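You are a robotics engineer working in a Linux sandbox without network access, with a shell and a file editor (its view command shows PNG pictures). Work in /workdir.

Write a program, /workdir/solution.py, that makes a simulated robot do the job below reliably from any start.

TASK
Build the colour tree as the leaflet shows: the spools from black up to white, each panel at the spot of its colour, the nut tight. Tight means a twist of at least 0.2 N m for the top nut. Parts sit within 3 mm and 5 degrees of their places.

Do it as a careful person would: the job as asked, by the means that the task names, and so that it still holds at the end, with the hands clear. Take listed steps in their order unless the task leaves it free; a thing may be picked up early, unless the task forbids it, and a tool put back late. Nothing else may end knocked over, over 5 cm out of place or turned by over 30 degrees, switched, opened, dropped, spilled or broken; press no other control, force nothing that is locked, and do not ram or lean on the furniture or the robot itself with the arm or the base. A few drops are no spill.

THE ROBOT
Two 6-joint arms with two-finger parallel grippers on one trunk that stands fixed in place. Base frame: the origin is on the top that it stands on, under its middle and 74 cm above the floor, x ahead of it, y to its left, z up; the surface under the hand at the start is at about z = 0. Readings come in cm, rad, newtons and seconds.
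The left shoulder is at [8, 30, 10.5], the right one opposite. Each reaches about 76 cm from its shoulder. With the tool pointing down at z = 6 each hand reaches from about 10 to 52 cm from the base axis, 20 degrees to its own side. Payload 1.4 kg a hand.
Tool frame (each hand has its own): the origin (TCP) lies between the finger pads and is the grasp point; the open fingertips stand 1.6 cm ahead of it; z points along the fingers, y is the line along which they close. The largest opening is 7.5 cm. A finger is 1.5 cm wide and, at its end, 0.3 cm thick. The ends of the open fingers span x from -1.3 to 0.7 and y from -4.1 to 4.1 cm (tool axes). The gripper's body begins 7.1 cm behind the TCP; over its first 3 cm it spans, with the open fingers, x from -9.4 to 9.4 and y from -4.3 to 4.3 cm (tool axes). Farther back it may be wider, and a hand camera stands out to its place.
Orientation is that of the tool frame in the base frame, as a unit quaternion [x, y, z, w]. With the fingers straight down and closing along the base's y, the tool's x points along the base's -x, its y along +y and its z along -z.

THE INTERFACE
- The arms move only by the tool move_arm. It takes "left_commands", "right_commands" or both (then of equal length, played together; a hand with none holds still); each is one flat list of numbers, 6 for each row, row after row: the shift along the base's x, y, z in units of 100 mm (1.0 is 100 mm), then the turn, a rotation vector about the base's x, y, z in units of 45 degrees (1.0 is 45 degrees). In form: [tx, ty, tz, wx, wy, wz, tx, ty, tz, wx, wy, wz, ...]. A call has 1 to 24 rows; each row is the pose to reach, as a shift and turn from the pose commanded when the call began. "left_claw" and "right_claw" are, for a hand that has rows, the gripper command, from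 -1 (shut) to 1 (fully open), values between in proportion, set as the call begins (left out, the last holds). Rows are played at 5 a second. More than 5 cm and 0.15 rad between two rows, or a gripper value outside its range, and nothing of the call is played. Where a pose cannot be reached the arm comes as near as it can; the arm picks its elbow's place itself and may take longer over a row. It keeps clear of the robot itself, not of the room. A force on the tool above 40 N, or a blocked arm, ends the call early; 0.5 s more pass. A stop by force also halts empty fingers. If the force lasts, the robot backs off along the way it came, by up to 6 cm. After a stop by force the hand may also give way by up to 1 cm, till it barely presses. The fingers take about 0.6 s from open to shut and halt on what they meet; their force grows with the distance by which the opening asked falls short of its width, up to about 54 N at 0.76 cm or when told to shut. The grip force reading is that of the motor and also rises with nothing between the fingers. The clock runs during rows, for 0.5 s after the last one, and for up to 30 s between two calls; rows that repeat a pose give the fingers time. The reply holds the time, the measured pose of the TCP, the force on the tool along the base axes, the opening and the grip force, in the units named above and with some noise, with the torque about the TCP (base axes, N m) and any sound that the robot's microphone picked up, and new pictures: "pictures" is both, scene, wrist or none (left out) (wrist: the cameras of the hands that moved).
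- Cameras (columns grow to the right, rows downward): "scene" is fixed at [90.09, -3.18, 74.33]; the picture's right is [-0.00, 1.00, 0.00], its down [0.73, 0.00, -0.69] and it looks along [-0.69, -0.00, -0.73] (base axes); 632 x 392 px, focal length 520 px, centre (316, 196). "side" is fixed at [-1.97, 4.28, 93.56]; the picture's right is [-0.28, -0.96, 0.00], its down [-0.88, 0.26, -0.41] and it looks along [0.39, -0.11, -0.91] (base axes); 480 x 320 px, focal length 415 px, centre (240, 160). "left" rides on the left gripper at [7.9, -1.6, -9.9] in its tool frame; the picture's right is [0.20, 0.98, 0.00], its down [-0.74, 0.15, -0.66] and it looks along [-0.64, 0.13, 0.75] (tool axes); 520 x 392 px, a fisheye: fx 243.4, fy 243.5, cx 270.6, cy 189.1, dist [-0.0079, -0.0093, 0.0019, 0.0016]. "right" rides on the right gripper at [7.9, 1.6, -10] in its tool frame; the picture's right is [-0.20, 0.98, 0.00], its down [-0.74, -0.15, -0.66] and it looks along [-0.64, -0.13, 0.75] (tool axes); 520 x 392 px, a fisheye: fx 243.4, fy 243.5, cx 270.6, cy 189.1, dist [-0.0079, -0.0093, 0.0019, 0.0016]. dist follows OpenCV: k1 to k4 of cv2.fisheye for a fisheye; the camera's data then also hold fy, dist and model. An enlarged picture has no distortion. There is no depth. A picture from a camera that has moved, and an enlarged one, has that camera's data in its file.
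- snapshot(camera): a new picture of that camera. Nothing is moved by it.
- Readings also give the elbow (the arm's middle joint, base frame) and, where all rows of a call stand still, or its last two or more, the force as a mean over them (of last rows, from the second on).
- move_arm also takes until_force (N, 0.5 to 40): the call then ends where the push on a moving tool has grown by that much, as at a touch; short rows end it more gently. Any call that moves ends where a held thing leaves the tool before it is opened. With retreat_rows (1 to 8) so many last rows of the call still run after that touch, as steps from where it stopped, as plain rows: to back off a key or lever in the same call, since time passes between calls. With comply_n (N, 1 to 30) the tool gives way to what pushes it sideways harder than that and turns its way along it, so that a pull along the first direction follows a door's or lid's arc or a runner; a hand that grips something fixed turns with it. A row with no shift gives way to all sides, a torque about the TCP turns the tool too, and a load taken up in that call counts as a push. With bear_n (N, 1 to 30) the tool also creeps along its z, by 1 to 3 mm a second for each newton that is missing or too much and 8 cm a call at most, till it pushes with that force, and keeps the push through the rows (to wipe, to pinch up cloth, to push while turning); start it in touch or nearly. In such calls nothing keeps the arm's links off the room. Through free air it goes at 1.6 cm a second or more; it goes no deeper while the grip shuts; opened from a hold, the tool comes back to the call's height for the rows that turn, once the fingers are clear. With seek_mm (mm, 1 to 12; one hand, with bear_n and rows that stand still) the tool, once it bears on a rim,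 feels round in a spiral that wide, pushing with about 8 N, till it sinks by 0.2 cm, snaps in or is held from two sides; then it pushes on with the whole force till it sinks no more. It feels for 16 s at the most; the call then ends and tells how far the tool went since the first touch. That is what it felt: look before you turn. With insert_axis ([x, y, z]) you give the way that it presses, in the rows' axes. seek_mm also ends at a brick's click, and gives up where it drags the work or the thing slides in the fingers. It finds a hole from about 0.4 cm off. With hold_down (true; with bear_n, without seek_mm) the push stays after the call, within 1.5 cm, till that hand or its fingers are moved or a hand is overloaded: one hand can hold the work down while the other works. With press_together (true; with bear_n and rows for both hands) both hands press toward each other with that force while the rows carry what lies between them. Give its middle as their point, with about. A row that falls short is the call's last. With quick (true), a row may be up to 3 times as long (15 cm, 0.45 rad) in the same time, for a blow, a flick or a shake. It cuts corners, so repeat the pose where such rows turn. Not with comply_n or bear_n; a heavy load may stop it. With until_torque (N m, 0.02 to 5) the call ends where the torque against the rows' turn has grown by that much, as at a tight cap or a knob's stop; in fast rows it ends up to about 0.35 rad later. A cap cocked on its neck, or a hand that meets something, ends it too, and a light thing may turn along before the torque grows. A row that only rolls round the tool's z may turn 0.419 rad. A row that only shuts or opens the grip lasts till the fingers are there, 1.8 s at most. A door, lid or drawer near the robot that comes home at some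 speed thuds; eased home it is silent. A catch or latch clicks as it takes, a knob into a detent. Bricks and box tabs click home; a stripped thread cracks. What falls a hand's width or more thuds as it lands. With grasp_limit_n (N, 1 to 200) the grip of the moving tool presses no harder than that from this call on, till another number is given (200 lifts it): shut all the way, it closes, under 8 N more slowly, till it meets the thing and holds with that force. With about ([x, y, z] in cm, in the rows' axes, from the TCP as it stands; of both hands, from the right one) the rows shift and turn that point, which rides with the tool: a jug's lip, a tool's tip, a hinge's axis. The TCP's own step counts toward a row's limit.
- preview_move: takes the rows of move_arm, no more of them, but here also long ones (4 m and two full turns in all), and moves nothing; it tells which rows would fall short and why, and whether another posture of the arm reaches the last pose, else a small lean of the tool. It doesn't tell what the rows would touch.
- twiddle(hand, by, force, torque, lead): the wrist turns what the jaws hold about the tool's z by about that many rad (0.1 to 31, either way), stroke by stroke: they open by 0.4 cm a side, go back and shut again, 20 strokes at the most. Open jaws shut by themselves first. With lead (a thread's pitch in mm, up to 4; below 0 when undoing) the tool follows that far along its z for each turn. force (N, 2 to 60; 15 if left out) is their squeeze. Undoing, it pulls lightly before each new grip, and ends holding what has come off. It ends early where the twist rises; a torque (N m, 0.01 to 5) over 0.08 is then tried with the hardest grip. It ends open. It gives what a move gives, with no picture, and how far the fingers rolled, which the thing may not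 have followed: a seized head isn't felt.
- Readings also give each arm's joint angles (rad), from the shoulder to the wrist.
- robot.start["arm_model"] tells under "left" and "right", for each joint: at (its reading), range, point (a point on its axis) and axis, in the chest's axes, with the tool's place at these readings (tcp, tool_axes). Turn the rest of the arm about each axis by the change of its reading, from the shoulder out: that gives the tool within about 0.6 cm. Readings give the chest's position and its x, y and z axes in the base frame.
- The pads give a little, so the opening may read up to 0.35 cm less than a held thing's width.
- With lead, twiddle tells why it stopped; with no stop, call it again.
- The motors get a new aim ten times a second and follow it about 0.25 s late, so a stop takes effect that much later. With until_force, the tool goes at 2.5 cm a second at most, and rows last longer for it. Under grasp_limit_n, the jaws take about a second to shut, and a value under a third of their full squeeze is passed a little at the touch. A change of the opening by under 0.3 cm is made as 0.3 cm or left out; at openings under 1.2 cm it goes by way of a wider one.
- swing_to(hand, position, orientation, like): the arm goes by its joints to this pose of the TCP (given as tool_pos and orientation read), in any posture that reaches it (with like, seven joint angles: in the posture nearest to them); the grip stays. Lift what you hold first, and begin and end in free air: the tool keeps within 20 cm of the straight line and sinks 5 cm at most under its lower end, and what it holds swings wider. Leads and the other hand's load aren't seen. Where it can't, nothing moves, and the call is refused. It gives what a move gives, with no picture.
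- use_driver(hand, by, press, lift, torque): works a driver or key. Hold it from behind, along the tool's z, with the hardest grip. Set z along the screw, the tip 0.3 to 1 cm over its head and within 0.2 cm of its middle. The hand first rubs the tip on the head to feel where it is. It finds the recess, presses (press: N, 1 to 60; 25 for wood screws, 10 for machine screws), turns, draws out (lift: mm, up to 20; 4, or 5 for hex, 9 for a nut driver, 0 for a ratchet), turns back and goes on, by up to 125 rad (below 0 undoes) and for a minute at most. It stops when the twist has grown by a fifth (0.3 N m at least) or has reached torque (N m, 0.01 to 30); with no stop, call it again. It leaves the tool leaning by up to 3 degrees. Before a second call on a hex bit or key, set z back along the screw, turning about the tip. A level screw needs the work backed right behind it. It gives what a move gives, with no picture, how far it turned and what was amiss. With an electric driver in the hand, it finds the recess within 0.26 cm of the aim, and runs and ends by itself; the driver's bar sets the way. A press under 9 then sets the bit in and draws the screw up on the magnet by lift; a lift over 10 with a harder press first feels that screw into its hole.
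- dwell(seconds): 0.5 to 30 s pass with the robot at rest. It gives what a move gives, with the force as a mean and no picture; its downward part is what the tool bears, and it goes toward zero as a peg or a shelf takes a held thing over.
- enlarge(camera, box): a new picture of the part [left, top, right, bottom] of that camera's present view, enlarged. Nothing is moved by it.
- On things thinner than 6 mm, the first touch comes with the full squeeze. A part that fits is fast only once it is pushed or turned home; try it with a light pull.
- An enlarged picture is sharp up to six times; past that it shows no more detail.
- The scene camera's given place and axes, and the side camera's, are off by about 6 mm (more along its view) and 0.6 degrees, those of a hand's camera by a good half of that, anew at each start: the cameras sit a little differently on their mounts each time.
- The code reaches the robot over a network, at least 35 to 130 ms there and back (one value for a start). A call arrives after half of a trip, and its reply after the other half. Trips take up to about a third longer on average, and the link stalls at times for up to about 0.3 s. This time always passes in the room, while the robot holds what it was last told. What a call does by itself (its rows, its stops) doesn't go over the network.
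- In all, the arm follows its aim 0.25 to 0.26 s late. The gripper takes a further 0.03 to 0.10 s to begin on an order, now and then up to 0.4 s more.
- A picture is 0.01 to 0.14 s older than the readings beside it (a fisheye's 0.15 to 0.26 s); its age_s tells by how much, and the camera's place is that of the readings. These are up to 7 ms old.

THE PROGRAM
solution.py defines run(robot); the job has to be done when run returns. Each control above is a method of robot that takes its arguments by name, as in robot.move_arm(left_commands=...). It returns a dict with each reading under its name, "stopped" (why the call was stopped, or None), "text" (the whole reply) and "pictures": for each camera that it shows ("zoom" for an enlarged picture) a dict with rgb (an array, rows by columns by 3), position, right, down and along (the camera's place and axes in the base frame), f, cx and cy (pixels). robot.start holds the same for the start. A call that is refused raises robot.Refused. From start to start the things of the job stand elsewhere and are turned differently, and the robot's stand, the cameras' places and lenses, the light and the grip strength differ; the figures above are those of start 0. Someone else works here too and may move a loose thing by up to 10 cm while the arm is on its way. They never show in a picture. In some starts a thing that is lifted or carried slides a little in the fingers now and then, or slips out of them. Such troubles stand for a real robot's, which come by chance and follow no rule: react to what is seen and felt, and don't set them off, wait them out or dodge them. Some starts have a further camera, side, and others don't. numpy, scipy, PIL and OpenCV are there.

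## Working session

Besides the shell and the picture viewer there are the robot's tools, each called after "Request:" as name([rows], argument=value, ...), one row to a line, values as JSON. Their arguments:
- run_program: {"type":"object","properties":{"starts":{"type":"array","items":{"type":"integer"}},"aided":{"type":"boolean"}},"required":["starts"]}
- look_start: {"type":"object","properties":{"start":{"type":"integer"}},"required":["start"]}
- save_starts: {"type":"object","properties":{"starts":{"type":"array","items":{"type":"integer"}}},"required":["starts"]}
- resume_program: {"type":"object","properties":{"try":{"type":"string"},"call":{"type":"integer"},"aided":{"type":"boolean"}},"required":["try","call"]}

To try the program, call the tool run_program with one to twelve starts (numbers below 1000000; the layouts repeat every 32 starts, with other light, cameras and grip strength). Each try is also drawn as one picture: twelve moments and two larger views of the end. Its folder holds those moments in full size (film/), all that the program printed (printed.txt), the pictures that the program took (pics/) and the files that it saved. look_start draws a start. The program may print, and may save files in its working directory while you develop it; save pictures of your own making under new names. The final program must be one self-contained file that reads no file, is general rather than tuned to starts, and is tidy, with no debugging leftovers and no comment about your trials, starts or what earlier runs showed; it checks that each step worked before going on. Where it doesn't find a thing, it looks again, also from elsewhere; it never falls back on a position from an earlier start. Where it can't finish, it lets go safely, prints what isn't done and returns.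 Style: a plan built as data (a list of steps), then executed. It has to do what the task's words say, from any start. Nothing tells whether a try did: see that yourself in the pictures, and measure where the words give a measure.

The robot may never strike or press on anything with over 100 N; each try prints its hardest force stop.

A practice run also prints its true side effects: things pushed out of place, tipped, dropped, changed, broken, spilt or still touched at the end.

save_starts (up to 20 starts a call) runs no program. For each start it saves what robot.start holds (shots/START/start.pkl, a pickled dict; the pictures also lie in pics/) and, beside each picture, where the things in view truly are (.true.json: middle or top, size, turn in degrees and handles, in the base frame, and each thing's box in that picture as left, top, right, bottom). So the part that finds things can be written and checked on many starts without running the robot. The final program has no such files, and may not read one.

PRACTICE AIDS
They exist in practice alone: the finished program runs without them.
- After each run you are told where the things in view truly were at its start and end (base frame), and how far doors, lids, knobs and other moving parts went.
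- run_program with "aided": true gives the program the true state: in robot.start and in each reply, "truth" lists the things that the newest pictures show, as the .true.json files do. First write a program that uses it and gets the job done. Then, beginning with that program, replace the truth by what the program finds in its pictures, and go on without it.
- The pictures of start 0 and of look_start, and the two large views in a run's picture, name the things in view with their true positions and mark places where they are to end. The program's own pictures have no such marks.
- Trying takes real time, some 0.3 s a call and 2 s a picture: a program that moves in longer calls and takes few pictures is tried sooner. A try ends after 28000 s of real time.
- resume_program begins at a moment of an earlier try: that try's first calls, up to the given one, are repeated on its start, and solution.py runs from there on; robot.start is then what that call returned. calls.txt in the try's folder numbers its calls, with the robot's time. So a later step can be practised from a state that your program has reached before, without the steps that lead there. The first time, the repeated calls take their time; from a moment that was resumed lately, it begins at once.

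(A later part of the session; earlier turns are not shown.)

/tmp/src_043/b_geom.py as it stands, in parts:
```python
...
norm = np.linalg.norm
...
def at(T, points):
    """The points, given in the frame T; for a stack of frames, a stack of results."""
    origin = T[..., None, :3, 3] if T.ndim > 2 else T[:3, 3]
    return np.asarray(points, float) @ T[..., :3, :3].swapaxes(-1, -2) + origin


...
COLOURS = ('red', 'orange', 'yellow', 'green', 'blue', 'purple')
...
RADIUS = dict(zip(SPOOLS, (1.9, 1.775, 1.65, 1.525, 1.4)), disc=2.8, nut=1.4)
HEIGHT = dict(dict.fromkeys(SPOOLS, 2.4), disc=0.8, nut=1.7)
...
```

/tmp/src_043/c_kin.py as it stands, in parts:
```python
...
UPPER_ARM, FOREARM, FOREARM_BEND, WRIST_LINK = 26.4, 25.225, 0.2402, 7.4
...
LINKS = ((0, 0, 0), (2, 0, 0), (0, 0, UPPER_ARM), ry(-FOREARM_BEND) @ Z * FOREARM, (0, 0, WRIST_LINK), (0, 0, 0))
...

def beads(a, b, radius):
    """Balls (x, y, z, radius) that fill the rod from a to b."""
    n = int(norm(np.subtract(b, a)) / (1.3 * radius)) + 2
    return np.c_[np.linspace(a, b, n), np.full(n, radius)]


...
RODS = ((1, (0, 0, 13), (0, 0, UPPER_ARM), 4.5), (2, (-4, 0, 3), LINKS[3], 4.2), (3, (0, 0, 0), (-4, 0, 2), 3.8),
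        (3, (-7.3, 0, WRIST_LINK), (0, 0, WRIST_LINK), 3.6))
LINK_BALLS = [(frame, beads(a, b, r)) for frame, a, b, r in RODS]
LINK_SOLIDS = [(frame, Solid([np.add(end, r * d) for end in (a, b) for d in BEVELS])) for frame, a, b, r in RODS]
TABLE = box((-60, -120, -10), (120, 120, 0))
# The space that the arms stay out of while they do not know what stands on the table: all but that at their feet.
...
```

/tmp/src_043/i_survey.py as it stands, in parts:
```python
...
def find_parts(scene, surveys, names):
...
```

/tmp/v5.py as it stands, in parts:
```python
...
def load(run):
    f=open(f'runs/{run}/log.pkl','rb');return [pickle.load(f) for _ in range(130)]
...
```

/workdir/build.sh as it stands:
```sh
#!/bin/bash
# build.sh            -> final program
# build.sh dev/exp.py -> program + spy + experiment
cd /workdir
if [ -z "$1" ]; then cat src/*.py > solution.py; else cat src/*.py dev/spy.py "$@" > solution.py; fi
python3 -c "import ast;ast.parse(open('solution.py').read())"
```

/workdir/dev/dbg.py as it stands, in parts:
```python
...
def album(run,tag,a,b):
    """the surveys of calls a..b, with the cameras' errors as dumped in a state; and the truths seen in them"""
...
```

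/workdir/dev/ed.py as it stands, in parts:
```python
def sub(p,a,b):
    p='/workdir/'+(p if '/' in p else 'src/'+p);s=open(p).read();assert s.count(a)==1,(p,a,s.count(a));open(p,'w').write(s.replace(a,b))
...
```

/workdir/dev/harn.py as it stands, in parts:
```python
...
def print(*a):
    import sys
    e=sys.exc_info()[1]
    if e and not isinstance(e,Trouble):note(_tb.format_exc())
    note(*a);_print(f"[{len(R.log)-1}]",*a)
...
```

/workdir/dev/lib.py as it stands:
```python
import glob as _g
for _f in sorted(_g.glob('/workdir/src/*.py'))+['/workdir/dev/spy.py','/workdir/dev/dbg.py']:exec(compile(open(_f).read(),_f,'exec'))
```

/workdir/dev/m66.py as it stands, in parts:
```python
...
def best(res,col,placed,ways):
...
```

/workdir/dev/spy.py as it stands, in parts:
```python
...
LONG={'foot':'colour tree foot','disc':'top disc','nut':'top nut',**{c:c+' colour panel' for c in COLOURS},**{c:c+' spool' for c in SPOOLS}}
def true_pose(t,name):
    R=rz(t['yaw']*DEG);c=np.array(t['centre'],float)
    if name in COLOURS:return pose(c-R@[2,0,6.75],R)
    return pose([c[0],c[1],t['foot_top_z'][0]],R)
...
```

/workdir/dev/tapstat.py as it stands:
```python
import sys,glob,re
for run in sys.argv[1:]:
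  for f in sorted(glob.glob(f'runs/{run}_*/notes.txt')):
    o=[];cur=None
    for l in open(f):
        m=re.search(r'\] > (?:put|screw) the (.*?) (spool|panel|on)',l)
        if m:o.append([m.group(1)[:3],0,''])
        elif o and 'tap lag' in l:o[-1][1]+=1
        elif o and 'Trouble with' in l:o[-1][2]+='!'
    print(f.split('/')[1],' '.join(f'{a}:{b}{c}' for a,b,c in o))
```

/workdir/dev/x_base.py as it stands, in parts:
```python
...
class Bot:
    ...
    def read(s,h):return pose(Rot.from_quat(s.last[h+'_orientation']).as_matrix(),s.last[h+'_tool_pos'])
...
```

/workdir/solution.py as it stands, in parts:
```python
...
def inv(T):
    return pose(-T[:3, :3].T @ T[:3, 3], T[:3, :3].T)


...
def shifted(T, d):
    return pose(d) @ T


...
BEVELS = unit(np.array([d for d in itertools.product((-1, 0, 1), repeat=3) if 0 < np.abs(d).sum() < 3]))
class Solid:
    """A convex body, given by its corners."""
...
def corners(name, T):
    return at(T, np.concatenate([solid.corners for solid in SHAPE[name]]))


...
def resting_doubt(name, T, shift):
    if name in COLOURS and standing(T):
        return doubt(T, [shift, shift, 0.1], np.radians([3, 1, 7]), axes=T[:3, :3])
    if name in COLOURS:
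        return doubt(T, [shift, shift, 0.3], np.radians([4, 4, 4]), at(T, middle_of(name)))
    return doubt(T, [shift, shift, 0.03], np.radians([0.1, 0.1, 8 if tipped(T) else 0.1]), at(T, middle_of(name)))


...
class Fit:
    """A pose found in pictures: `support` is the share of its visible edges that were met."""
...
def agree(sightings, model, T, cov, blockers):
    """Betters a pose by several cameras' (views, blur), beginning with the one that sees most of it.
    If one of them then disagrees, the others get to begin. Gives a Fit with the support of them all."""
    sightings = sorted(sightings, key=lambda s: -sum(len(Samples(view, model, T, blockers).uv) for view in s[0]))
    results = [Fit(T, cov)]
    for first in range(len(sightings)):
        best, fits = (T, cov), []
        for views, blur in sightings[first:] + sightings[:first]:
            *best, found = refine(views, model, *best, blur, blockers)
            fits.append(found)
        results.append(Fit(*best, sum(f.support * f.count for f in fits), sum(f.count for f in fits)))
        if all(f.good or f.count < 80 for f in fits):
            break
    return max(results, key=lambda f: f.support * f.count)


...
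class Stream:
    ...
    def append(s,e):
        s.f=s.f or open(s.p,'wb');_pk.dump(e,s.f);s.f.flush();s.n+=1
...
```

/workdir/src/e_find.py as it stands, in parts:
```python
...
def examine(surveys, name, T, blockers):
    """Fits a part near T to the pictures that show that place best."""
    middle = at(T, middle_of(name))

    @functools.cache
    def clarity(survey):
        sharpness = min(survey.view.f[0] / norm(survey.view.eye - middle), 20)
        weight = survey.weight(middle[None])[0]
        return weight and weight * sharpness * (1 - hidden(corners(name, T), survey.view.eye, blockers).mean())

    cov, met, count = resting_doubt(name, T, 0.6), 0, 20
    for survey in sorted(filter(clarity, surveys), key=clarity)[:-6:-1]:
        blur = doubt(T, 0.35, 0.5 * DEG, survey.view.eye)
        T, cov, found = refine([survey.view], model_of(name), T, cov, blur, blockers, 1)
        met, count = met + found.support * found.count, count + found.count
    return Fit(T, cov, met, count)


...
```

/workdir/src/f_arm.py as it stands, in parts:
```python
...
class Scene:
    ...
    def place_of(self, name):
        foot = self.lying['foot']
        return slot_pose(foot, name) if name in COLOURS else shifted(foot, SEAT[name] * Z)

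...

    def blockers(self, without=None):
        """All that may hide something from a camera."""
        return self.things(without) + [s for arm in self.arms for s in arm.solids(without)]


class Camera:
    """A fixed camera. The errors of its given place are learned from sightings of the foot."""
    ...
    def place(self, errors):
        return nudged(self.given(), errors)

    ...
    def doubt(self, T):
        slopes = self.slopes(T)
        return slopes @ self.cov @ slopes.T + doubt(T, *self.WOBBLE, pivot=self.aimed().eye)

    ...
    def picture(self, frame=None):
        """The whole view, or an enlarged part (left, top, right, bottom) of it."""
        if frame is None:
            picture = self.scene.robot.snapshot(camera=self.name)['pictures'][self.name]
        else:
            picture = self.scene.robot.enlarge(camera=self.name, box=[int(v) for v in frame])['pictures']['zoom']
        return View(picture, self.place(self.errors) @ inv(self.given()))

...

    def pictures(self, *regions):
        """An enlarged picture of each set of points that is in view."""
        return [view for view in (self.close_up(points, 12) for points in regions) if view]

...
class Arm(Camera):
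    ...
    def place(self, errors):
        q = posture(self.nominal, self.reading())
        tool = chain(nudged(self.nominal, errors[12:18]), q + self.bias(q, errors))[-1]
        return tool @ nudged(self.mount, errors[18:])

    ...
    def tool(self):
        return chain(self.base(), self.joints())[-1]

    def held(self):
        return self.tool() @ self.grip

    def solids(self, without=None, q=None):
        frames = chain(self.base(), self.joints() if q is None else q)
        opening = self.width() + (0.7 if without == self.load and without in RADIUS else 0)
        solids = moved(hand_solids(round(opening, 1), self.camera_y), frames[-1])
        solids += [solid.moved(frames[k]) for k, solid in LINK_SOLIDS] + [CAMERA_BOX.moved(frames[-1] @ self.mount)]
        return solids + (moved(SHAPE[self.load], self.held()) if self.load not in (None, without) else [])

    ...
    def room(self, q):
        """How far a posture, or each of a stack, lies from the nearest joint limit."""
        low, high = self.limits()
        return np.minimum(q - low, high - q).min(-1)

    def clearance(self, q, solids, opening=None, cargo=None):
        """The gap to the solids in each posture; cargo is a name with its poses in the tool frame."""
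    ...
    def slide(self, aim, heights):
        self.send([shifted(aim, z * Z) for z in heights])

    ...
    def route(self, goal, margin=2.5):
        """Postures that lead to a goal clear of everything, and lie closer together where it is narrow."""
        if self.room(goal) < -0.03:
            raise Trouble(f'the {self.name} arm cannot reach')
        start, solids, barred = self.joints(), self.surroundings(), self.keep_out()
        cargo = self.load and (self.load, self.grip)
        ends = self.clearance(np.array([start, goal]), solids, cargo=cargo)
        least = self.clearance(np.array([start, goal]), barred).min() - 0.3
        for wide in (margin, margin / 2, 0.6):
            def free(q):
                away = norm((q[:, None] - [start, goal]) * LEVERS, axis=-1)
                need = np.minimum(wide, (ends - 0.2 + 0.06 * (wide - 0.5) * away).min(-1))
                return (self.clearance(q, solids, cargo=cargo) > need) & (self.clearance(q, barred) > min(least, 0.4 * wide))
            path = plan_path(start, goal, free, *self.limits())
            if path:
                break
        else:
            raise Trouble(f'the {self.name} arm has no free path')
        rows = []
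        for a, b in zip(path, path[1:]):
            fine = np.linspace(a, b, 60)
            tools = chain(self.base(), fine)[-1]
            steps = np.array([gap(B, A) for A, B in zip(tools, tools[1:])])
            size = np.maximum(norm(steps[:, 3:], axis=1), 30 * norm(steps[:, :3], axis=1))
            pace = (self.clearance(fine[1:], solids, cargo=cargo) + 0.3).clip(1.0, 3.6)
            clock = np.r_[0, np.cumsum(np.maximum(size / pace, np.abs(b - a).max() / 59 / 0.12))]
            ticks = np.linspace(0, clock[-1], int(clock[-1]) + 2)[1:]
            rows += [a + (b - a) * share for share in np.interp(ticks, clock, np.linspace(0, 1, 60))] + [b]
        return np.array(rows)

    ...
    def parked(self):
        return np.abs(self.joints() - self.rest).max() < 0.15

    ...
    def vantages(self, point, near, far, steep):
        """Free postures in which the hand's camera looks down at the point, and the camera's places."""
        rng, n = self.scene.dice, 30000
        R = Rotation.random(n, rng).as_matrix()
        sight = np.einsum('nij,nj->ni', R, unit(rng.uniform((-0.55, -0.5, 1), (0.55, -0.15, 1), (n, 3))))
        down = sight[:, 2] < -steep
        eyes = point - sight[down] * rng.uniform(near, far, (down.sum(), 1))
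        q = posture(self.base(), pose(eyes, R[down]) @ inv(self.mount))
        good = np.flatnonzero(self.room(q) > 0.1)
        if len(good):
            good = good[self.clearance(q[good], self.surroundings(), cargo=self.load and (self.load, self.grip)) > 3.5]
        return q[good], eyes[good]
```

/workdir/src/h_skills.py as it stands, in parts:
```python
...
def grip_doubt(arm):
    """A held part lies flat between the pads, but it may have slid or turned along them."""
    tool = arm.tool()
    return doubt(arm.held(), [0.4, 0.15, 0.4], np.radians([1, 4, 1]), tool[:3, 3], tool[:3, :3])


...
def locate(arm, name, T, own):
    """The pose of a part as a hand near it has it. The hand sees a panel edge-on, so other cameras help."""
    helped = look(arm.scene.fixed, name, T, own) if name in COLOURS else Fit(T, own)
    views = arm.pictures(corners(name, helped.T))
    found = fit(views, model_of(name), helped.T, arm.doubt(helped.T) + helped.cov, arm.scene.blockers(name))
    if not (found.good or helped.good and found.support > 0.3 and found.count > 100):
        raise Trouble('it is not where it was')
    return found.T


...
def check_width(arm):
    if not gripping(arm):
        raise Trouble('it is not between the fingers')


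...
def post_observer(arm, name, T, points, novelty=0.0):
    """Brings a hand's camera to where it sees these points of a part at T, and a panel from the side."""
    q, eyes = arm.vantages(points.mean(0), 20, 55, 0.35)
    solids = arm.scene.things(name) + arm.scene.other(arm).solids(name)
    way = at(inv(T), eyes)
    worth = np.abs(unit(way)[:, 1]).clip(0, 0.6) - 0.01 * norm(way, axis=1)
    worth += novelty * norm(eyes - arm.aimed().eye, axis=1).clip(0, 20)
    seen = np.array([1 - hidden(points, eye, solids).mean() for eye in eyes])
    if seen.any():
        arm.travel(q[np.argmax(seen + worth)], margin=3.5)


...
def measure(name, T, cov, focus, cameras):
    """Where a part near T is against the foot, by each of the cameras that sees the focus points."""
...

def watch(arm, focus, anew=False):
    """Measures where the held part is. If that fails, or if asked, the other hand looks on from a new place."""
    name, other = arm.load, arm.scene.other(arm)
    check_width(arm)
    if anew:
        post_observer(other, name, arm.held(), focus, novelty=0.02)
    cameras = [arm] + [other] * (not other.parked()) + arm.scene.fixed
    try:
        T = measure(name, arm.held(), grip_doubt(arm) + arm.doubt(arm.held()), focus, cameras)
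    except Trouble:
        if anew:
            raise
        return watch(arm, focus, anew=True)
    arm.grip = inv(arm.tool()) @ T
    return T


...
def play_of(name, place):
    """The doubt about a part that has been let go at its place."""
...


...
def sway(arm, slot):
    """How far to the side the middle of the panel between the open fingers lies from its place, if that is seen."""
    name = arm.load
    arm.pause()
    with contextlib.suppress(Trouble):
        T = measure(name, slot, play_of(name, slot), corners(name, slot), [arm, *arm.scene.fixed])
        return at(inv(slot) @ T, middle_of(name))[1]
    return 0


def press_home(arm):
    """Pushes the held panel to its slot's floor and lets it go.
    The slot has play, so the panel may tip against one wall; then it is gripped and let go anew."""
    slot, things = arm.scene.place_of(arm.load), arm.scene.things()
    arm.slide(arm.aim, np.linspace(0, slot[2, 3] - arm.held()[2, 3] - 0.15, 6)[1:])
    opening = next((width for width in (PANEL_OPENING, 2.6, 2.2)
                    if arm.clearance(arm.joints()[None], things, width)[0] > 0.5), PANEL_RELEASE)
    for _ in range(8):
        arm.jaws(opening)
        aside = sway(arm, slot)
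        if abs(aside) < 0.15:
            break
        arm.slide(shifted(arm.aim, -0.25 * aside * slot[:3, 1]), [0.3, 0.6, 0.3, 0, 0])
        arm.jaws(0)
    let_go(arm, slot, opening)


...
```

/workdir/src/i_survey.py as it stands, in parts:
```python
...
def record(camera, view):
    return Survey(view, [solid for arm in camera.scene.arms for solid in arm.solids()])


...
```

```bash
cd /workdir && rm -rf /tmp/src_047 && cp -r src /tmp/src_047 && python3 - <<'EOF'
exec(open('dev/ed.py').read())
# (a) wrist stays in front of the first axis
sub('c_kin.py','''def beads(a, b, radius):''','''def outreach(q):
    """How far in front of the arm's first axis its wrist lies; to get behind it, the controller would flip the arm."""
    pitches = np.cumsum(q[..., 1:4] + (0, -FOREARM_BEND, FOREARM_BEND), -1)
    return LINKS[1][0] + np.sin(pitches) @ (UPPER_ARM, FOREARM, WRIST_LINK)


def beads(a, b, radius):''')
sub('f_arm.py','''        least = self.clearance(np.array([start, goal]), barred).min() - 0.3
''','''        least = self.clearance(np.array([start, goal]), barred).min() - 0.3
        nearest = min(4, outreach(start) - 0.5, outreach(goal) - 0.5)
''')
sub('f_arm.py','''                return (self.clearance(q, solids, cargo=cargo) > need) & (self.clearance(q, barred) > min(least, 0.4 * wide))
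''','''                allowed = (self.clearance(q, barred) > min(least, 0.4 * wide)) & (outreach(q) > nearest)
                return allowed & (self.clearance(q, solids, cargo=cargo) > need)
''')
sub('f_arm.py','''good = np.flatnonzero(self.room(q) > 0.1)''','''good = np.flatnonzero((self.room(q) > 0.1) & (outreach(q) > 6))''')
# (b) generous links for sight
sub('c_kin.py','''LINK_SOLIDS = [(frame, Solid([np.add(end, r * d) for end in (a, b) for d in BEVELS])) for frame, a, b, r in RODS]
''','''LINK_SOLIDS, LINK_SHADOWS = ([(frame, Solid([np.add(end, (r + more) * d) for end in (a, b) for d in BEVELS]))
                              for frame, a, b, r in RODS] for more in (0, 1.5))
''')
sub('f_arm.py','''    def solids(self, without=None, q=None):''','''    def solids(self, without=None, q=None, links=LINK_SOLIDS):''')
sub('f_arm.py','''for k, solid in LINK_SOLIDS] +''','''for k, solid in links] +''')
sub('f_arm.py','''    def pictures(self, *regions):
        return [self.picture()] + super()''','''    def blockers(self, without=None):
        """The arm drawn generously, as it may hide something from a camera."""
        return self.solids(without, links=LINK_SHADOWS)

    def pictures(self, *regions):
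        return [self.picture()] + super()''')
sub('f_arm.py','''[s for arm in self.arms for s in arm.solids(without)]''','''[s for arm in self.arms for s in arm.blockers(without)]''')
sub('i_survey.py','''for solid in arm.solids()])''','''for solid in arm.blockers()])''')
sub('h_skills.py','''arm.scene.other(arm).solids(name)''','''arm.scene.other(arm).blockers(name)''')
# (c) views in which something hides the part
sub('e_find.py','''    """Fits a part near T to the pictures that show that place best."""''','''    """Fits a part near T to the pictures that show that place best. Two clear fits outweigh those that fail."""''')
sub('e_find.py','''    cov, met, count = resting_doubt(name, T, 0.6), 0, 20
''','''    cov, fits = resting_doubt(name, T, 0.6), []
''')
sub('e_find.py','''        met, count = met + found.support * found.count, count + found.count
    return Fit(T, cov, met, count)
''','''        fits.append(found)
    if sum(f.good and f.support > 0.55 for f in fits) > 1:
        fits = [f for f in fits if f.support > 0.32]
    return Fit(T, cov, sum(f.support * f.count for f in fits), 20 + sum(f.count for f in fits))
''')
# (d) sway with the observer, growing steps
sub('h_skills.py','''def watch(arm, focus, anew=False):
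    """Measures where the held part is. If that fails, or if asked, the other hand looks on from a new place."""
    name, other = arm.load, arm.scene.other(arm)
    check_width(arm)
    if anew:
        post_observer(other, name, arm.held(), focus, novelty=0.02)
    cameras = [arm] + [other] * (not other.parked()) + arm.scene.fixed
    try:
        T = measure(name, arm.held(), grip_doubt(arm) + arm.doubt(arm.held()), focus, cameras)
    except Trouble:
        if anew:
            raise
        return watch(arm, focus, anew=True)
    arm.grip = inv(arm.tool()) @ T
    return T
''','''def observe(arm, T, cov, focus, anew=False):
    """Measures the part between a hand's fingers. If that fails, or if asked, the other hand looks on from a new place."""
    other = arm.scene.other(arm)
    if anew:
        post_observer(other, arm.load, T, focus, novelty=0.02)
    try:
        return measure(arm.load, T, cov, focus, [arm] + [other] * (not other.parked()) + arm.scene.fixed)
    except Trouble:
        if anew:
            raise
        return observe(arm, T, cov, focus, anew=True)


def watch(arm, focus, anew=False):
    """Measures where the held part is, and so how it lies in the hand."""
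    check_width(arm)
    T = observe(arm, arm.held(), grip_doubt(arm) + arm.doubt(arm.held()), focus, anew)
    arm.grip = inv(arm.tool()) @ T
    return T
''')
sub('h_skills.py','''        T = measure(name, slot, play_of(name, slot), corners(name, slot), [arm, *arm.scene.fixed])
''','''        T = observe(arm, slot, play_of(name, slot), corners(name, slot))
''')
sub('h_skills.py','''then it is gripped and let go anew."""
    slot, things = arm.scene.place_of(arm.load), arm.scene.things()
''','''then it is gripped and let go anew, a step aside."""
    slot, things, step = arm.scene.place_of(arm.load), arm.scene.things(), 0
''')
sub('h_skills.py','''        arm.slide(shifted(arm.aim, -0.25 * aside * slot[:3, 1]), [0.3, 0.6, 0.3, 0, 0])
''','''        step = np.clip(step * (step * aside < 0) - 0.25 * aside, -0.15, 0.15)
        arm.slide(shifted(arm.aim, step * slot[:3, 1]), [0.3, 0.6, 0.3, 0, 0])
''')
# (e)
sub('h_skills.py','''    if not (found.good or helped.good and''','''    if helped.good and found.count <= 25:
        return helped.T
    if not (found.good or helped.good and''')
EOF
./build.sh && python3 dev/undef.py solution.py | grep -v "unused local"; grep -n "LINK_SOLIDS" dev/*.py | grep -v solution_ | head; cat dev/m69.py; echo ---; cat /tmp/t2.py; echo ---; cat /tmp/t1.py; grep -l album dev/*.py
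```

```text
unused ['run']
# candidate hold grids on the hard slot samples
__name__='x'
exec(open('/workdir/dev/m14.py').read())
exec(open('dev/m66.py').read().split('for ways in')[0].replace('def run(','def run_('))
ORD=COL
def grid(colour,A,XS,ZS,margin):
    P=np.array(list(itertools.product(A,XS,ZS,(0,np.pi))))
    holds=np.array([pose((x,0,z),ry(np.pi-a*DEG)@rz(r)) for a,x,z,r in P])
    pads = at(holds, [(0, 0, 1.3), (-1.1, 0, 0.2), (0.5, 0, 0.2), (0, 0, -0.3)])
    on = (clearance(pads[:, :, None], 0, SHAPE[colour]) < 0.01).all(-1)
    holds,P=holds[on],P[on]
    body = hand_solids(PANEL_OPENING, 0)[4:] + [box((6, -3, -13), (11, 3, -8))]
    balls = load_balls(colour)
    free = clearance(at(np.linalg.inv(holds), balls[:, :3]), balls[:, 3], body)
    return holds[free>margin],P[free>margin],free[free>margin]
G=dict(old=((-60, -45, -30, -15, 0, 8, 15, 22, 30, 37, 45, 60, 75),np.arange(-1, 4, 0.8), (13, 12.3, 11.4, 10.4, 9.3, 8.2, 7.1),1.3),
 a=((-60, -45, -30, -15, 0, 8, 15, 22, 30, 37, 44,50,56,63, 75),np.arange(-1, 4, 0.8), (13,12.7, 12.2, 11.4, 10.4, 9.5,8.7, 8.2, 7.1),0.7),
 b=((-60, -45, -30, -15,-7, 0, 8, 15, 22, 30, 37, 44,50,56,63, 75),np.arange(-1, 5, 0.8), (12.85,12.2, 11.4, 10.4, 9.5,8.8, 8.2, 7.1),0.7),
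 c=((-60, -45, -30, -15,-7, 0, 8, 15, 22, 30, 37, 44,50,56,63, 75),np.arange(-1, 5, 0.8), (13,12.75,12.2, 11.4, 10.4, 9.5,8.8, 8.2, 7.1),0.7))
H={(g,c):grid(c,*v) for g,v in G.items() for c in ORD}
print({g:[len(H[g,c][0]) for c in ORD] for g in G})
rng=np.random.default_rng(1)
starts=sorted(int(d.split('/')[-1]) for d in glob.glob('shots/*'))
cases=[]
for it in range(320):
    s=starts[it%len(starts)];d=rng.normal(0,1,2);yaw=rng.uniform(0,7);E=[Arm.USUAL+Arm.SPREAD*rng.standard_normal(24)*0.7 for _ in range(2)]
    for c,v in zip(ORD,run_(out[it][2],ORD,[0,1,2,3])):
        if v<0.6:cases.append((it,s,out[it][1],E,c,v))
pickle.dump(cases,open('/tmp/hard.pkl','wb'))
def setup(s,foot,E,col,first=False):
    sc=world(s);sc.lying['foot']=foot;sc.fence()
    for a,e in zip(sc.arms,E):a.errors=e
    k=ORD.index(col)
    for n in SPOOLS+tuple(ORD[:k//3*3 if first else k]):sc.lying[n]=sc.place_of(n)
    sc.lying.pop(col,None);return sc
def top(sc,col,g):
    slot=sc.place_of(col);holds,P,bf=H[g,col];res=[(-9,'')]
    for arm in sc.arms:
        ways=[slot_entry(slot)@holds,shifted(slot@holds,2.9*Z),slot@holds,backed(slot@holds,1.5)]
        q=posture(arm.base(),np.stack(ways,-3));room=arm.room(q);ok=np.flatnonzero(room.min(-1)>-0.06)
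        if not len(ok):continue
        free=arm.clearance(q[ok],obstacles(arm,col)+[TABLE],PANEL_RELEASE)
        res+=[(min(room[k].min()/.12,f.min()),arm.name[0]+'%d'%P[k,0]) for k,f in zip(ok,free)]
    return max(res)
for it,s,foot,E,col,v in cases:
    sc=setup(s,foot,E,col);print(it,s,col,round(v,2),*['%s %.2f %s |'%(g,*top(sc,col,g)) for g in G],'first %.2f %s'%top(setup(s,foot,E,col,True),col,'c'),flush=True)
---
exec(open('/workdir/dev/lib.py').read())
L=load('047_start313')
for i in range(859,872):
    n,k,r=L[i]
    if n!='move_arm':continue
    side='left' if 'left_commands' in k else 'right'
    c=np.reshape(k[side+'_commands'],(-1,6))
    print(i,side,len(c),'last',c[-1],'pos',np.array(r[side+'_tool_pos']),'q',np.array(r[side+'_joint angles']),'elbow',r[side+'_elbow'],r['stopped'],'F',r[side+'_contact_force'])
    print('    ',r.get('text','')[:400].replace('\n',' | '))
print('right',L[863][2]['right_tool_pos'],L[863][2]['right_elbow'],L[863][2]['right_joint angles'])
---
__name__='x'
exec(open('/workdir/dev/m14.py').read())
def beside2(colour, hold, holds):
    balls, room = hand_balls(PANEL_OPENING, 0), np.ones(len(holds), bool)
    hand = hand_solids(opening_for(colour, hold), 0) + [box((6, -3, -13), (10.5, 3, -8.3))]
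    for some in (balls[::9], balls):
        if room.any():room[room] = clearance(at(inv(hold) @ holds[room], some[:, :3]), some[:, 3], hand, 1.3) > 1.1
    return room
H=panel_holds('red')[0];print(len(H),len(hand_balls(3.,0)))
for f in beside,beside2:
    t=time.process_time();r=np.array([f('red',h,H) for h in H[::20]]);print(time.process_time()-t,r.mean())
dev/album.py
dev/dbg.py
dev/m23.py
dev/m32.py
dev/m33.py
dev/m47.py
dev/m48.py
dev/m49.py
dev/m59.py
```

```bash
cd /workdir && cat dev/m59.py; echo ----; cat dev/m49.py; echo; for d in runs/047_* runs/046_*; do echo $d $(ls $d | tr '\n' ' ' | cut -c1-150); grep -m2 "survey foot" $d/notes.txt | cut -c1-200; done; ls runs/*/log.pkl | wc -l
```

```text
exec(open('/workdir/dev/lib.py').read())
import glob
print([g.split('/')[-1] for g in glob.glob('/workdir/runs/042_start230/state_*')])
sc,sv,th=album('042_start230','drop',1176,1251)
print(th.keys())
sc.lying.pop('nut',None)
for a in sc.arms:a.load=None
for _,rests in ways_to_rest('nut',True):
    t=time.time()
    o=sorted(candidates_on_tree(sv,'nut',rests,sc.lying['foot'],sc.things()),key=lambda o:-o[0])
    print(len(rests),round(time.time()-t),[(round(w,2),at(T,middle_of('nut')),round(lean(T)/DEG)) for w,T in o[:5]])
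print(th.get(LONG['nut']))
----
# m49.py RUN state a b name : find_parts after a drop
exec(open('dev/lib.py').read())
sc,sv,th=album(sys.argv[1],sys.argv[2],*map(int,sys.argv[3:5]));name=sys.argv[5];t0=time.time()
for a in sc.arms:a.load=None
sc.fallen={name};find_parts(sc,sv,[n for n in (*COLOURS,*RADIUS) if n not in sc.built]);T=sc.lying.get(name);t=th[LONG[name]]
print(sys.argv[1],name,'true',t['centre'],t['tilt'],'found',T is not None and (at(T,(2,0,6.75) if name in COLOURS else (0,0,HEIGHT[name]/2)),round(lean(T)/DEG),T[2,:3],examine(sv,name,T,sc.things(name)).support),round(time.time()-t0))
if T is not None:
  if name in COLOURS:print([np.max(pick_merit(a,name,T,h(name)[0])).round(2) for a in sc.arms for h in (panel_holds,edge_holds)])
  else:print(round_values(sc,name,T)[1].max((1,2)))

runs/047_start26 calls.txt film film.png fits.pkl log.pkl notes.txt pics printed.txt solution.py state_10.pkl state_11.pkl state_12.pkl state_13.pkl state_14.pkl state
[81] survey foot [ 0.4 -0.1] 0.5 red 0.2/0 ora 0.3/-0 yel 0.1/-0 gre 0.2/-1 blu 0.5/-0 pur 0.3/-0 bla 0.3 dar 0.5 mid 0.4 lig 0.4 whi 0.1 dis 0.2 nut 0.4 base [[-0.8, -0.1], [-0.7, -0.1]] t 103
[1027] survey foot [ 0.4 -0.1] 0.5 gre 0.2/-1 dis 0.1 nut 0.5 base [[-1.3, 0.1], [-0.9, -0.1]] t 1281
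runs/047_start307 calls.txt film film.png fits.pkl log.pkl notes.txt pics printed.txt solution.py state_10.pkl state_11.pkl state_12.pkl state_13.pkl state_14.pkl state
[83] survey foot [0.4 0.2] 0.3 red 0.2/0 ora 0.6/-0 yel 1.2/-0 gre 0.3/0 blu 0.6/-0 pur 0.3/-1 bla 0.2 dar 0.3 mid 0.6 lig 0.2 whi 0.4 dis 0.4 nut 0.3 base [[0.8, 0.6], [2.1, -0.1]] t 110
[979] survey foot [0.4 0.2] 0.3 dis 0.1 nut 0.4 base [[0.7, 0.6], [1.8, 0.4]] t 1178
runs/047_start312 calls.txt film film.png fits.pkl log.pkl notes.txt pics printed.txt solution.py state_10.pkl state_11.pkl state_12.pkl state_13.pkl state_14.pkl state
[83] survey foot [ 0.2 -0.4] 0.1 red 0.2/-1 ora 0.4/-1 yel 0.2/-1 gre 0.1/-1 blu 0.6/-1 pur 0.4/-1 bla 0.1 dar 0.2 mid 0.3 lig 0.1 whi 0.2 dis 0.1 nut 0.3 base [[1.7, -0.7], [0.1, -0.5]] t 106
runs/047_start313 calls.txt film film.png fits.pkl log.pkl notes.txt pics printed.txt solution.py state_10.pkl state_2.pkl state_3.pkl state_4.pkl state_5.pkl state_6.p
[85] survey foot [0.1 0.4] 0.7 red 0.1/-1 ora 0.2/-1 yel 0.1/-0 gre 0.5/-0 blu 0.2/-1 pur 0.6/-1 bla 0.1 dar 0.2 mid 0.1 lig 0.1 whi 0.0 dis 0.0 nut 0.7 base [[-0.9, 0.5], [0.8, -0.0]] t 116
runs/047_start314 calls.txt film film.png fits.pkl log.pkl notes.txt pics printed.txt solution.py state_10.pkl state_11.pkl state_12.pkl state_13.pkl state_2.pkl state_
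[149] survey foot [ 0.3 -0.2] 0.5 red 0.2/-0 ora 0.4/-0 yel 0.5/0 gre 0.1/-0 blu 0.5/-0 pur 0.5/-1 bla 0.3 dar 0.4 mid 0.3 lig 0.3 whi 0.4 dis MISSING nut 0.4 base [[-1.0, 0.1], [-0.8, -0.1]] t 280
[794] survey foot [ 0.3 -0.2] 0.5 red 0.3/0 ora 0.3/-0 yel 0.3/0 gre 0.3/-0 blu 0.4/-0 pur 0.5/-1 dis MISSING nut 0.5 base [[-1.3, 0.2], [-1.1, -0.1]] t 1189
runs/047_start346 calls.txt film film.png fits.pkl log.pkl notes.txt pics printed.txt solution.py state_10.pkl state_11.pkl state_12.pkl state_13.pkl state_14.pkl state
[80] survey foot [ 0.  -0.2] 0.5 red 0.1/-0 ora 0.5/-0 yel 0.5/-0 gre 0.1/-0 blu 0.7/-0 pur 0.6/-1 bla 0.1 dar 0.2 mid 0.1 lig 0.2 whi 0.2 dis 0.2 nut 0.3 base [[-1.5, 0.3], [-1.0, -0.4]] t 100
runs/046_start23 calls.txt film film.png fits.pkl log.pkl notes.txt pics printed.txt solution.py state_2.pkl state_3.pkl state_4.pkl state_5.pkl state_6.pkl
[82] survey foot [-0.5  0.3] -0.3 red 0.5/0 ora 0.3/0 yel 0.5/0 gre 1.2/1 blu 0.2/0 pur 0.5/1 bla 0.4 dar 0.2 mid 0.6 lig 0.4 whi 0.3 dis 0.3 nut 0.9 base [[1.2, 0.0], [1.1, 0.1]] t 106
runs/046_start25 calls.txt film film.png fits.pkl log.pkl notes.txt pics printed.txt solution.py state_2.pkl state_3.pkl state_4.pkl state_5.pkl state_6.pkl
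[82] survey foot [-0.4 -0.2] 0.4 red 0.5/-0 ora 0.2/-1 yel 0.2/-0 gre 0.3/-0 blu 0.1/-1 pur 0.6/-1 bla 0.1 dar 0.1 mid 0.1 lig 0.0 whi 0.2 dis 0.1 nut 0.2 base [[-1.3, -0.0], [-0.0, -0.7]] t 108
runs/046_start30 calls.txt film film.png fits.pkl log.pkl notes.txt pics printed.txt solution.py state_2.pkl state_3.pkl state_4.pkl state_5.pkl state_6.pkl
[83] survey foot [-0.5 -0.2] 0.2 red 0.1/-0 ora 0.4/0 yel 0.1/0 gre 0.3/0 blu 0.5/-0 pur 0.8/-2 bla 0.2 dar 0.2 mid 0.3 lig 0.2 whi 0.4 dis 0.5 nut 0.3 base [[0.8, 0.5], [1.4, 0.4]] t 107
[373] survey foot [-0.5 -0.2] 0.2 red 0.0/-0 ora 0.2/-0 yel 0.3/1 gre 0.4/0 blu 0.1/-0 pur 0.9/-3 whi 0.3 dis 0.4 nut 0.4 base [[0.8, 0.4], [1.5, 0.3]] t 475
runs/046_start49 calls.txt film film.png fits.pkl log.pkl notes.txt pics printed.txt solution.py state_2.pkl state_3.pkl state_4.pkl state_5.pkl state_6.pkl
[82] survey foot [-0.4  0.2] -0.5 red 0.3/0 ora 0.3/-0 yel 0.3/0 gre 0.3/1 blu 0.2/-0 pur 0.4/-0 bla 0.1 dar 0.0 mid 0.3 lig 0.3 whi 0.2 dis 0.4 nut 0.3 base [[1.6, 0.5], [-2.8, 0.6]] t 109
79
```

```bash
cd /workdir && export OMP_NUM_THREADS=1 OPENBLAS_NUM_THREADS=1 && cat > dev/m70.py <<'EOF'
# offline first survey on logged runs
exec(open('/workdir/dev/lib.py').read())
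for run in sys.argv[1:]:
    L=load(run);first=[i for i,e in enumerate(L[:200]) if e[0]=='enlarge' and e[1]['box']==[140,0,400,200]]
    b=[i for i in first if i<90][-1]
    sc,sv,th=album(run,2,8,b);t0=time.time()
    for t in L[0][2].get('truth') or []:th.setdefault(t['name'],t)
    sc.fallen=set();sc.found_in={};names=[*COLOURS,*RADIUS];find_parts(sc,sv,names)
    F=true_pose(th[LONG['foot']],'foot');A=F@inv(sc.lying['foot'])
    print(run,len(sv),*[n[:3]+(' MISSING' if n not in sc.lying else ' %.1f'%norm(at(A@sc.lying[n],(2,0,6.75) if n in COLOURS else (0,0,HEIGHT[n]/2))-th[LONG[n]]['centre'])) for n in names],round(time.time()-t0),flush=True)
EOF
(python3 dev/m70.py 047_start314 047_start26 047_start307 047_start312 047_start313 > /tmp/o1 2>&1; python3 dev/dry.py 25 26 >> /tmp/o1 2>&1) &
(python3 dev/m70.py 047_start346 046_start23 046_start25 046_start30 046_start49 > /tmp/o2 2>&1; python3 dev/dry.py 19 30 >> /tmp/o2 2>&1); wait; cat /tmp/o1 /tmp/o2
```

```text
047_start314 43 red 0.1 ora 0.4 yel 0.6 gre 0.1 blu 0.6 pur 0.6 bla 0.3 dar 0.5 mid 0.3 lig 0.3 whi 0.2 dis 0.4 nut 0.5 32
047_start26 43 red 0.1 ora 0.4 yel 0.3 gre 0.1 blu 0.6 pur 0.4 bla 0.3 dar 0.5 mid 0.4 lig 0.4 whi 0.1 dis 0.2 nut 0.4 38
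047_start307 43 red 0.2 ora 0.6 yel 0.1 gre 0.2 blu 0.5 pur 0.3 bla 0.2 dar 0.4 mid 0.1 lig 0.1 whi 0.4 dis 0.4 nut 0.3 38
047_start312 43 red 0.1 ora 0.4 yel 0.2 gre 0.2 blu 0.6 pur 0.4 bla 0.0 dar 0.2 mid 0.2 lig 0.1 whi 0.2 dis 0.1 nut 0.3 43
047_start313 43 red 0.2 ora 0.2 yel 0.2 gre 0.3 blu 0.2 pur 0.8 bla 0.1 dar 0.2 mid 0.1 lig 0.1 whi 0.0 dis 0.0 nut 0.7 40
25 bla 17 dar 18 mid 16 lig 17 whi 16 yel 18 ora 20 red 49 pur 30 blu 29 gre 29 dis 14 nut 50 red 2 ora 1 yel 3 gre 0 blu 0 pur 2 cle 1 rows 2901 cpu 41
26 bla 16 dar 17 mid 16 lig 15 whi 15 yel 52 ora 30 red 28 pur 46 blu 26 gre 41 dis 14 nut 50 red 0 ora 3 yel 2 gre 2 blu 3 pur 0 cle 1 rows 3402 cpu 40
047_start346 43 red 0.1 ora 0.5 yel 0.2 gre 0.1 blu 0.7 pur 0.5 bla 0.2 dar 0.2 mid 0.1 lig 0.2 whi 0.2 dis 0.2 nut 0.3 39
046_start23 43 red 0.4 ora 0.4 yel 0.5 gre 0.8 blu 0.2 pur 0.4 bla 0.4 dar 0.2 mid 0.5 lig 0.3 whi 0.3 dis 0.4 nut 1.1 44
046_start25 43 red 0.4 ora 0.1 yel 0.2 gre 0.2 blu 0.2 pur 0.4 bla 0.1 dar 0.1 mid 0.1 lig 0.0 whi 0.2 dis 0.0 nut 0.2 43
046_start30 43 red 0.1 ora 0.3 yel 0.2 gre 0.6 blu 0.2 pur 0.8 bla 0.3 dar 0.2 mid 0.3 lig 0.2 whi 0.4 dis 0.5 nut 0.3 36
046_start49 43 red 0.2 ora 0.3 yel 0.3 gre 0.3 blu 0.1 pur 0.4 bla 0.2 dar 0.1 mid 0.3 lig 0.3 whi 0.2 dis 0.4 nut 0.3 49
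19 bla 18 dar 17 mid 17 lig 15 whi 14 yel 29 ora 22 red 49 pur 22 blu 30 gre 29 dis 28 nut 50 red 2 ora 2 yel 0 gre 0 blu 3 pur 0 cle 2 rows 3023 cpu 48
30 bla 20 dar 19 mid 17 lig 15 whi 16 yel 19 ora 31 red 31 pur 31 blu 19 gre 24 dis 15 nut 48 red 3 ora 3 yel 1 gre 1 blu 0 pur 3 cle 1 rows 2760 cpu 30
```

```bash
cd /workdir && ./build.sh && cp solution.py /tmp/solution_048_clean.py && ./build.sh dev/harn.py
```

```text
(no output)
```

Request:
run_program(starts=[346,314], aided=true)

```text
start 346: the program ran to its end; ended at 1770 s after 1376 calls; force stops 0; side effects: none; picture: runs/048_start346/film.png
truly, at the start (base frame, cm): colour tree foot middle [43.1, 12.9, 8.2], turned 173.0 degrees; black spool middle [17.1, -0.9, 1.2], turned -110.0 degrees; dark grey spool middle [29.0, 22.3, 1.2], turned 108.0 degrees; middle grey spool middle [24.1, -4.3, 1.2], turned -19.0 degrees; light grey spool middle [24.5, 2.1, 1.2], turned 86.0 degrees; white spool middle [17.0, 29.8, 1.2], turned -103.0 degrees; red colour panel middle [41.9, -7.9, 7.4], turned 22.0 degrees; orange colour panel middle [43.3, 38.8, 7.4], turned -31.0 degrees; yellow colour panel middle [44.2, -13.6, 7.4], turned 22.0 degrees; green colour panel middle [39.6, -2.1, 7.4], turned 22.0 degrees; blue colour panel middle [40.1, 33.4, 7.4], turned -31.0 degrees; purple colour panel middle [46.4, 44.1, 7.4], turned -31.0 degrees; top disc middle [28.3, 30.3, 0.4], turned -159.0 degrees; top nut middle [8.2, -11.2, 0.9], turned -91.0 degrees; slotted stand middle [42.1, 39.2, 1.1], turned -31.0 degrees; slotted stand middle [40.8, -8.6, 1.1], turned 22.0 degrees
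truly, at the end (base frame, cm): colour tree foot middle [43.1, 12.9, 8.2], turned 173.0 degrees; black spool middle [43.1, 12.9, 3.8], turned -96.0 degrees; dark grey spool middle [43.1, 12.9, 6.2], turned 127.0 degrees; middle grey spool middle [43.1, 12.8, 8.6], turned 34.0 degrees; light grey spool middle [43.1, 12.9, 11.0], turned 29.0 degrees; white spool middle [43.1, 12.9, 13.3], turned -143.0 degrees; red colour panel middle [37.3, 13.5, 7.8], turned 174.0 degrees; orange colour panel middle [39.6, 8.2, 7.8], turned -126.0 degrees; yellow colour panel middle [45.5, 7.4, 7.8], turned -67.0 degrees; green colour panel middle [49.0, 12.2, 7.8], turned -6.0 degrees; blue colour panel middle [46.6, 17.7, 7.8], turned 54.0 degrees; purple colour panel middle [40.8, 18.3, 7.8], turned 113.0 degrees; top disc middle [43.1, 12.9, 14.9], turned 167.0 degrees; top nut middle [43.1, 12.9, 16.2], turned 42.0 degrees; slotted stand middle [42.2, 39.4, 1.1], turned -30.0 degrees; flat brush middle [27.2, -75.6, 17.1], turned 97.0 degrees
[1376] The colour tree is built.

start 314: the program ran to its end; ended at 2168 s after 1696 calls; force stops 0; side effects: none; picture: runs/048_start314/film.png
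truly, at the start (base frame, cm): colour tree foot middle [43.1, 12.9, 8.2], turned 173.0 degrees; black spool middle [17.1, -0.9, 1.2], turned -110.0 degrees; dark grey spool middle [29.0, 22.3, 1.2], turned 108.0 degrees; middle grey spool middle [24.1, -4.3, 1.2], turned -19.0 degrees; light grey spool middle [24.5, 2.1, 1.2], turned 86.0 degrees; white spool middle [17.0, 29.8, 1.2], turned -103.0 degrees; red colour panel middle [41.9, -7.9, 7.4], turned 22.0 degrees; orange colour panel middle [43.3, 38.8, 7.4], turned -31.0 degrees; yellow colour panel middle [44.2, -13.6, 7.4], turned 22.0 degrees; green colour panel middle [39.6, -2.1, 7.4], turned 22.0 degrees; blue colour panel middle [40.1, 33.4, 7.4], turned -31.0 degrees; purple colour panel middle [46.4, 44.1, 7.4], turned -31.0 degrees; top disc middle [28.3, 30.3, 0.4], turned -159.0 degrees; top nut middle [8.2, -11.2, 0.9], turned -91.0 degrees; slotted stand middle [42.1, 39.2, 1.1], turned -31.0 degrees; slotted stand middle [40.8, -8.6, 1.1], turned 22.0 degrees
truly, at the end (base frame, cm): colour tree foot middle [43.1, 12.9, 8.2], turned 173.0 degrees; black spool middle [43.1, 12.9, 3.8], turned -106.0 degrees; dark grey spool middle [43.2, 12.9, 6.2], turned 152.0 degrees; middle grey spool middle [43.2, 12.9, 8.6], turned 35.0 degrees; light grey spool middle [43.2, 12.9, 11.0], turned 35.0 degrees; white spool middle [43.2, 12.9, 13.3], turned -17.0 degrees; red colour panel middle [37.3, 13.6, 7.8], turned 174.0 degrees; orange colour panel middle [39.6, 8.2, 7.8], turned -127.0 degrees; yellow colour panel middle [45.6, 7.5, 7.8], turned -67.0 degrees; green colour panel middle [49.0, 12.3, 7.8], turned -6.0 degrees; blue colour panel middle [46.6, 17.6, 7.8], turned 54.0 degrees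; purple colour panel middle [40.9, 18.3, 7.8], turned 113.0 degrees; top disc middle [43.2, 12.9, 14.9], turned 124.0 degrees; top nut middle [43.1, 12.9, 16.2], turned 71.0 degrees; slotted stand middle [42.3, 39.4, 1.1], turned -30.0 degrees; flat brush middle [27.2, -75.6, 17.1], turned 97.0 degrees
[937] The blue panel is in its slot, but leans against one wall of it.
[1158] Trouble with "screw the nut on tight": the left arm was stopped in row 5 (left hand): the held thing left the tool; the commanded pose is now the measured one
[1407] Trouble with "see that the yellow panel still stands upright": it is not where it was
[1511] Trouble with "see that the yellow panel still stands upright": it is not where it was
[1696] The colour tree is built.
```

```bash
cd /workdir; tail -1 runs/048_start346/notes.txt; tail -1 runs/048_start314/notes.txt; python3 dev/tapstat.py 048; grep -E "sway|^\[[0-9]+\] >|sits|Trouble|leans|failed" runs/048_start314/notes.txt | sed -n 12,100p | cut -c1-190
```

```text
[1376] cpu 199
[1696] cpu 314
048_start314 bla:1 dar:1 mid:1 lig:1 whi:1 yel:1 ora:1 red:1 pur:1 blu:1 gre:1 dis:1 nut:0!!!
048_start346 bla:1 dar:1 mid:1 lig:1 whi:1 yel:4 ora:1 red:1 pur:1 blu:1 gre:2 dis:1 nut:1
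[274]  sits white True 0.79/565 0.59/228 [ 0.03 -0.01 -0.03] [0.1 0.  0. ]
[274] > put the yellow panel in its slot
[399]   sway 0.07 true (3, np.float64(0.41)) w 3.0 0.79/523 0.77/571 0.66/396 0.39/42
[406]  sits yellow True 0.77/575 0.87/174 0.73/435 0.49/60 [0.02 0.06 0.12] [-0.5 -0.1 -0.3]
[406] > put the orange panel in its slot
[523]   sway -0.04 true (0, np.float64(0.03)) w 3.0 0.74/824 0.76/591 0.88/254 0.80/426 0.62/318 0.80/118
[535]  sits orange True 0.70/653 0.72/992 0.75/608 0.81/338 0.83/474 0.74/337 0.79/206 0.61/52 [-0.01 -0.    0.05] [ 0.2  0.2 -0.1]
[535] > put the red panel in its slot
[622]   sway 0.18 true (1, np.float64(0.21)) w 3.02 0.71/700 0.62/1030 0.64/796 0.75/342 0.66/300 0.57/92
[634]   sway 0.01 true (0, np.float64(0.11)) w 3.02 0.73/691 0.62/1033 0.64/796 0.77/333 0.58/297 0.63/100
[644]  sits red True 0.62/961 0.64/1037 0.65/830 0.80/462 0.71/273 0.71/182 [-0.05 -0.01  0.03] [-0.1  0.3  0.2]
[644] > put the purple panel in its slot
[758]   sway -0.34 true (3, np.float64(-0.31)) w 3.02 0.68/742 0.71/475 0.63/811 0.53/300 0.74/291 0.63/84
[770]   sway 0.25 true (2, np.float64(0.23)) w 3.02 0.69/733 0.70/479 0.63/811 0.45/294 0.69/282 0.56/54
[782]   sway 0.38 true (3, np.float64(0.36)) w 3.02 0.68/728 0.70/470 0.63/811 0.44/292 0.70/282 0.55/48
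[794]   sway 0.38 true (3, np.float64(0.36)) w 3.02 0.67/721 0.70/478 0.63/809 0.45/293 0.67/291 0.58/44
[806]   sway -0.2 true (2, np.float64(-0.18)) w 3.02 0.69/717 0.70/476 0.63/809 0.74/288 0.53/301 0.59/70
[818]   sway 0.38 true (3, np.float64(0.36)) w 3.02 0.69/710 0.71/472 0.63/807 0.45/297 0.67/282 0.58/46
[830]   sway 0.39 true (3, np.float64(0.36)) w 3.02 0.62/752 0.68/489 0.63/805 0.45/296 0.72/267 0.60/40
[842]   sway -0.17 true (2, np.float64(-0.18)) w 3.02 0.64/748 0.69/496 0.63/807 0.48/295 0.75/288 0.58/60
[854]  sits purple True 0.60/1008 0.70/474 0.63/857 0.62/441 0.64/288 0.72/186 [-0.03  0.01  0.05] [ 1.6  0.  -0.3]
[854] > put the blue panel in its slot
[917]   sway 0.08 true (0, np.float64(0.03)) w 1.81 0.42/615 0.50/931 0.70/240 0.54/21
[927]  sits blue False 0.67/1153 0.60/995 0.75/459 0.63/164 [-0.03  0.02  0.06] [ 2.9 -0.2 -0. ]
[932]  sits blue False 0.67/1154 0.60/990 0.76/459 0.63/164 [-0.03  0.02  0.06] [ 2.9 -0.2 -0. ]
[937]  sits blue True 0.67/1153 0.61/990 0.75/459 0.64/164 [-0.03  0.02  0.06] [ 2.9 -0.2 -0. ]
[937] The blue panel is in its slot, but leans against one wall of it.
[937] > put the green panel in its slot
[1042]   sway 0.24 true (3, np.float64(0.32)) w 1.81 0.52/1145 0.52/1248 0.74/363 0.55/15
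[1052]   sway -0.38 true (3, np.float64(-0.29)) w 1.81 0.52/1129 0.52/1227 0.72/357 0.61/24
[1062]   sway -0.16 true (1, np.float64(-0.08)) w 1.81 0.52/1126 0.52/1238 0.72/363 0.71/39
[1072]   sway 0.01 true (0, np.float64(0.02)) w 1.81 0.52/1120 0.52/1241 0.72/360 0.60/33
[1077]  sits green True 0.51/1276 0.73/405 [-0.    0.01  0.11] [ 0.8 -0.2  0.7]
[1077] > put the disc on the rod
[1111]  sits disc True 0.53/984 0.75/345 [ 0.01 -0.01  0.04] [-0.1  0.2  0. ]
[1111] > screw the nut on tight
[1158] Trouble with "screw the nut on tight": the left arm was stopped in row 5 (left hand): the held thing left the tool; the commanded pose is now the measured one
[1375] > see that the red panel still stands upright
[1381]  sits red True 0.52/893 0.50/925 0.72/444 0.68/166 [-0.06  0.05  0.07] [0.2 0.4 0.7]
[1381] > see that the orange panel still stands upright
[1389]  sits orange True 0.51/1084 0.51/947 0.76/369 0.53/166 [0.05 0.01 0.11] [ 0.4 -0.1  0.1]
[1389] > see that the yellow panel still stands upright
[1397]  sits yellow False 0.55/961 0.48/928 0.67/999 0.68/411 0.86/238 0.66/170 [ 0.07 -0.01  0.07] [-2.6 -0.   0.4]
[1407] locate failed yellow 0.19/10
[1407] Trouble with "see that the yellow panel still stands upright": it is not where it was
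[1500]  sits yellow False 0.56/1070 0.48/926 0.67/1037 0.68/435 0.65/182 0.79/184 [ 0.05 -0.03  0.09] [-2.6 -0.   0.3]
[1511] locate failed yellow 0.62/14
[1511] Trouble with "see that the yellow panel still stands upright": it is not where it was
[1602]  sits yellow False 0.62/1001 0.49/921 0.69/1003 0.77/396 0.83/182 0.69/170 [ 0.08 -0.03  0.08] [-2.8 -0.1  0.3]
[1633]   sway -0.41 true (3, np.float64(-0.26)) w 3.0 0.42/649 0.00/0 0.42/652 0.71/757 0.74/390 0.00/0
[1643]   sway 0.09 true (1, np.float64(0.19)) w 3.0 0.43/652 0.71/789 0.75/390 0.00/0
[1648]  sits yellow True 0.67/950 0.80/459 [0.01 0.03 0.09] [-0.6 -0.2  0.8]
[1648] > see that the green panel still stands upright
[1655]  sits green True 0.61/765 0.51/867 0.82/330 0.68/134 [-0.02  0.02  0.07] [ 0.2 -0.1  0.6]
[1655] > see that the blue panel still stands upright
[1663]  sits blue True 0.49/1097 0.59/968 0.74/447 0.56/130 [-0.03 -0.02  0.08] [-0.3 -0.2  0.3]
[1663] > see that the purple panel still stands upright
[1668]  sits purple False 0.65/1301 0.62/910 0.73/330 0.74/164 [-0.01  0.05  0.06] [3.  0.1 0.3]
[1688]   sway -0.09 true (1, np.float64(-0.08)) w 3.02 0.63/609 0.45/282
[1695]  sits purple True 0.59/1079 0.62/910 0.66/270 0.71/160 [-0.05  0.02  0.07] [ 1.  -0.  -0.1]
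[1695] > clear the hands
```

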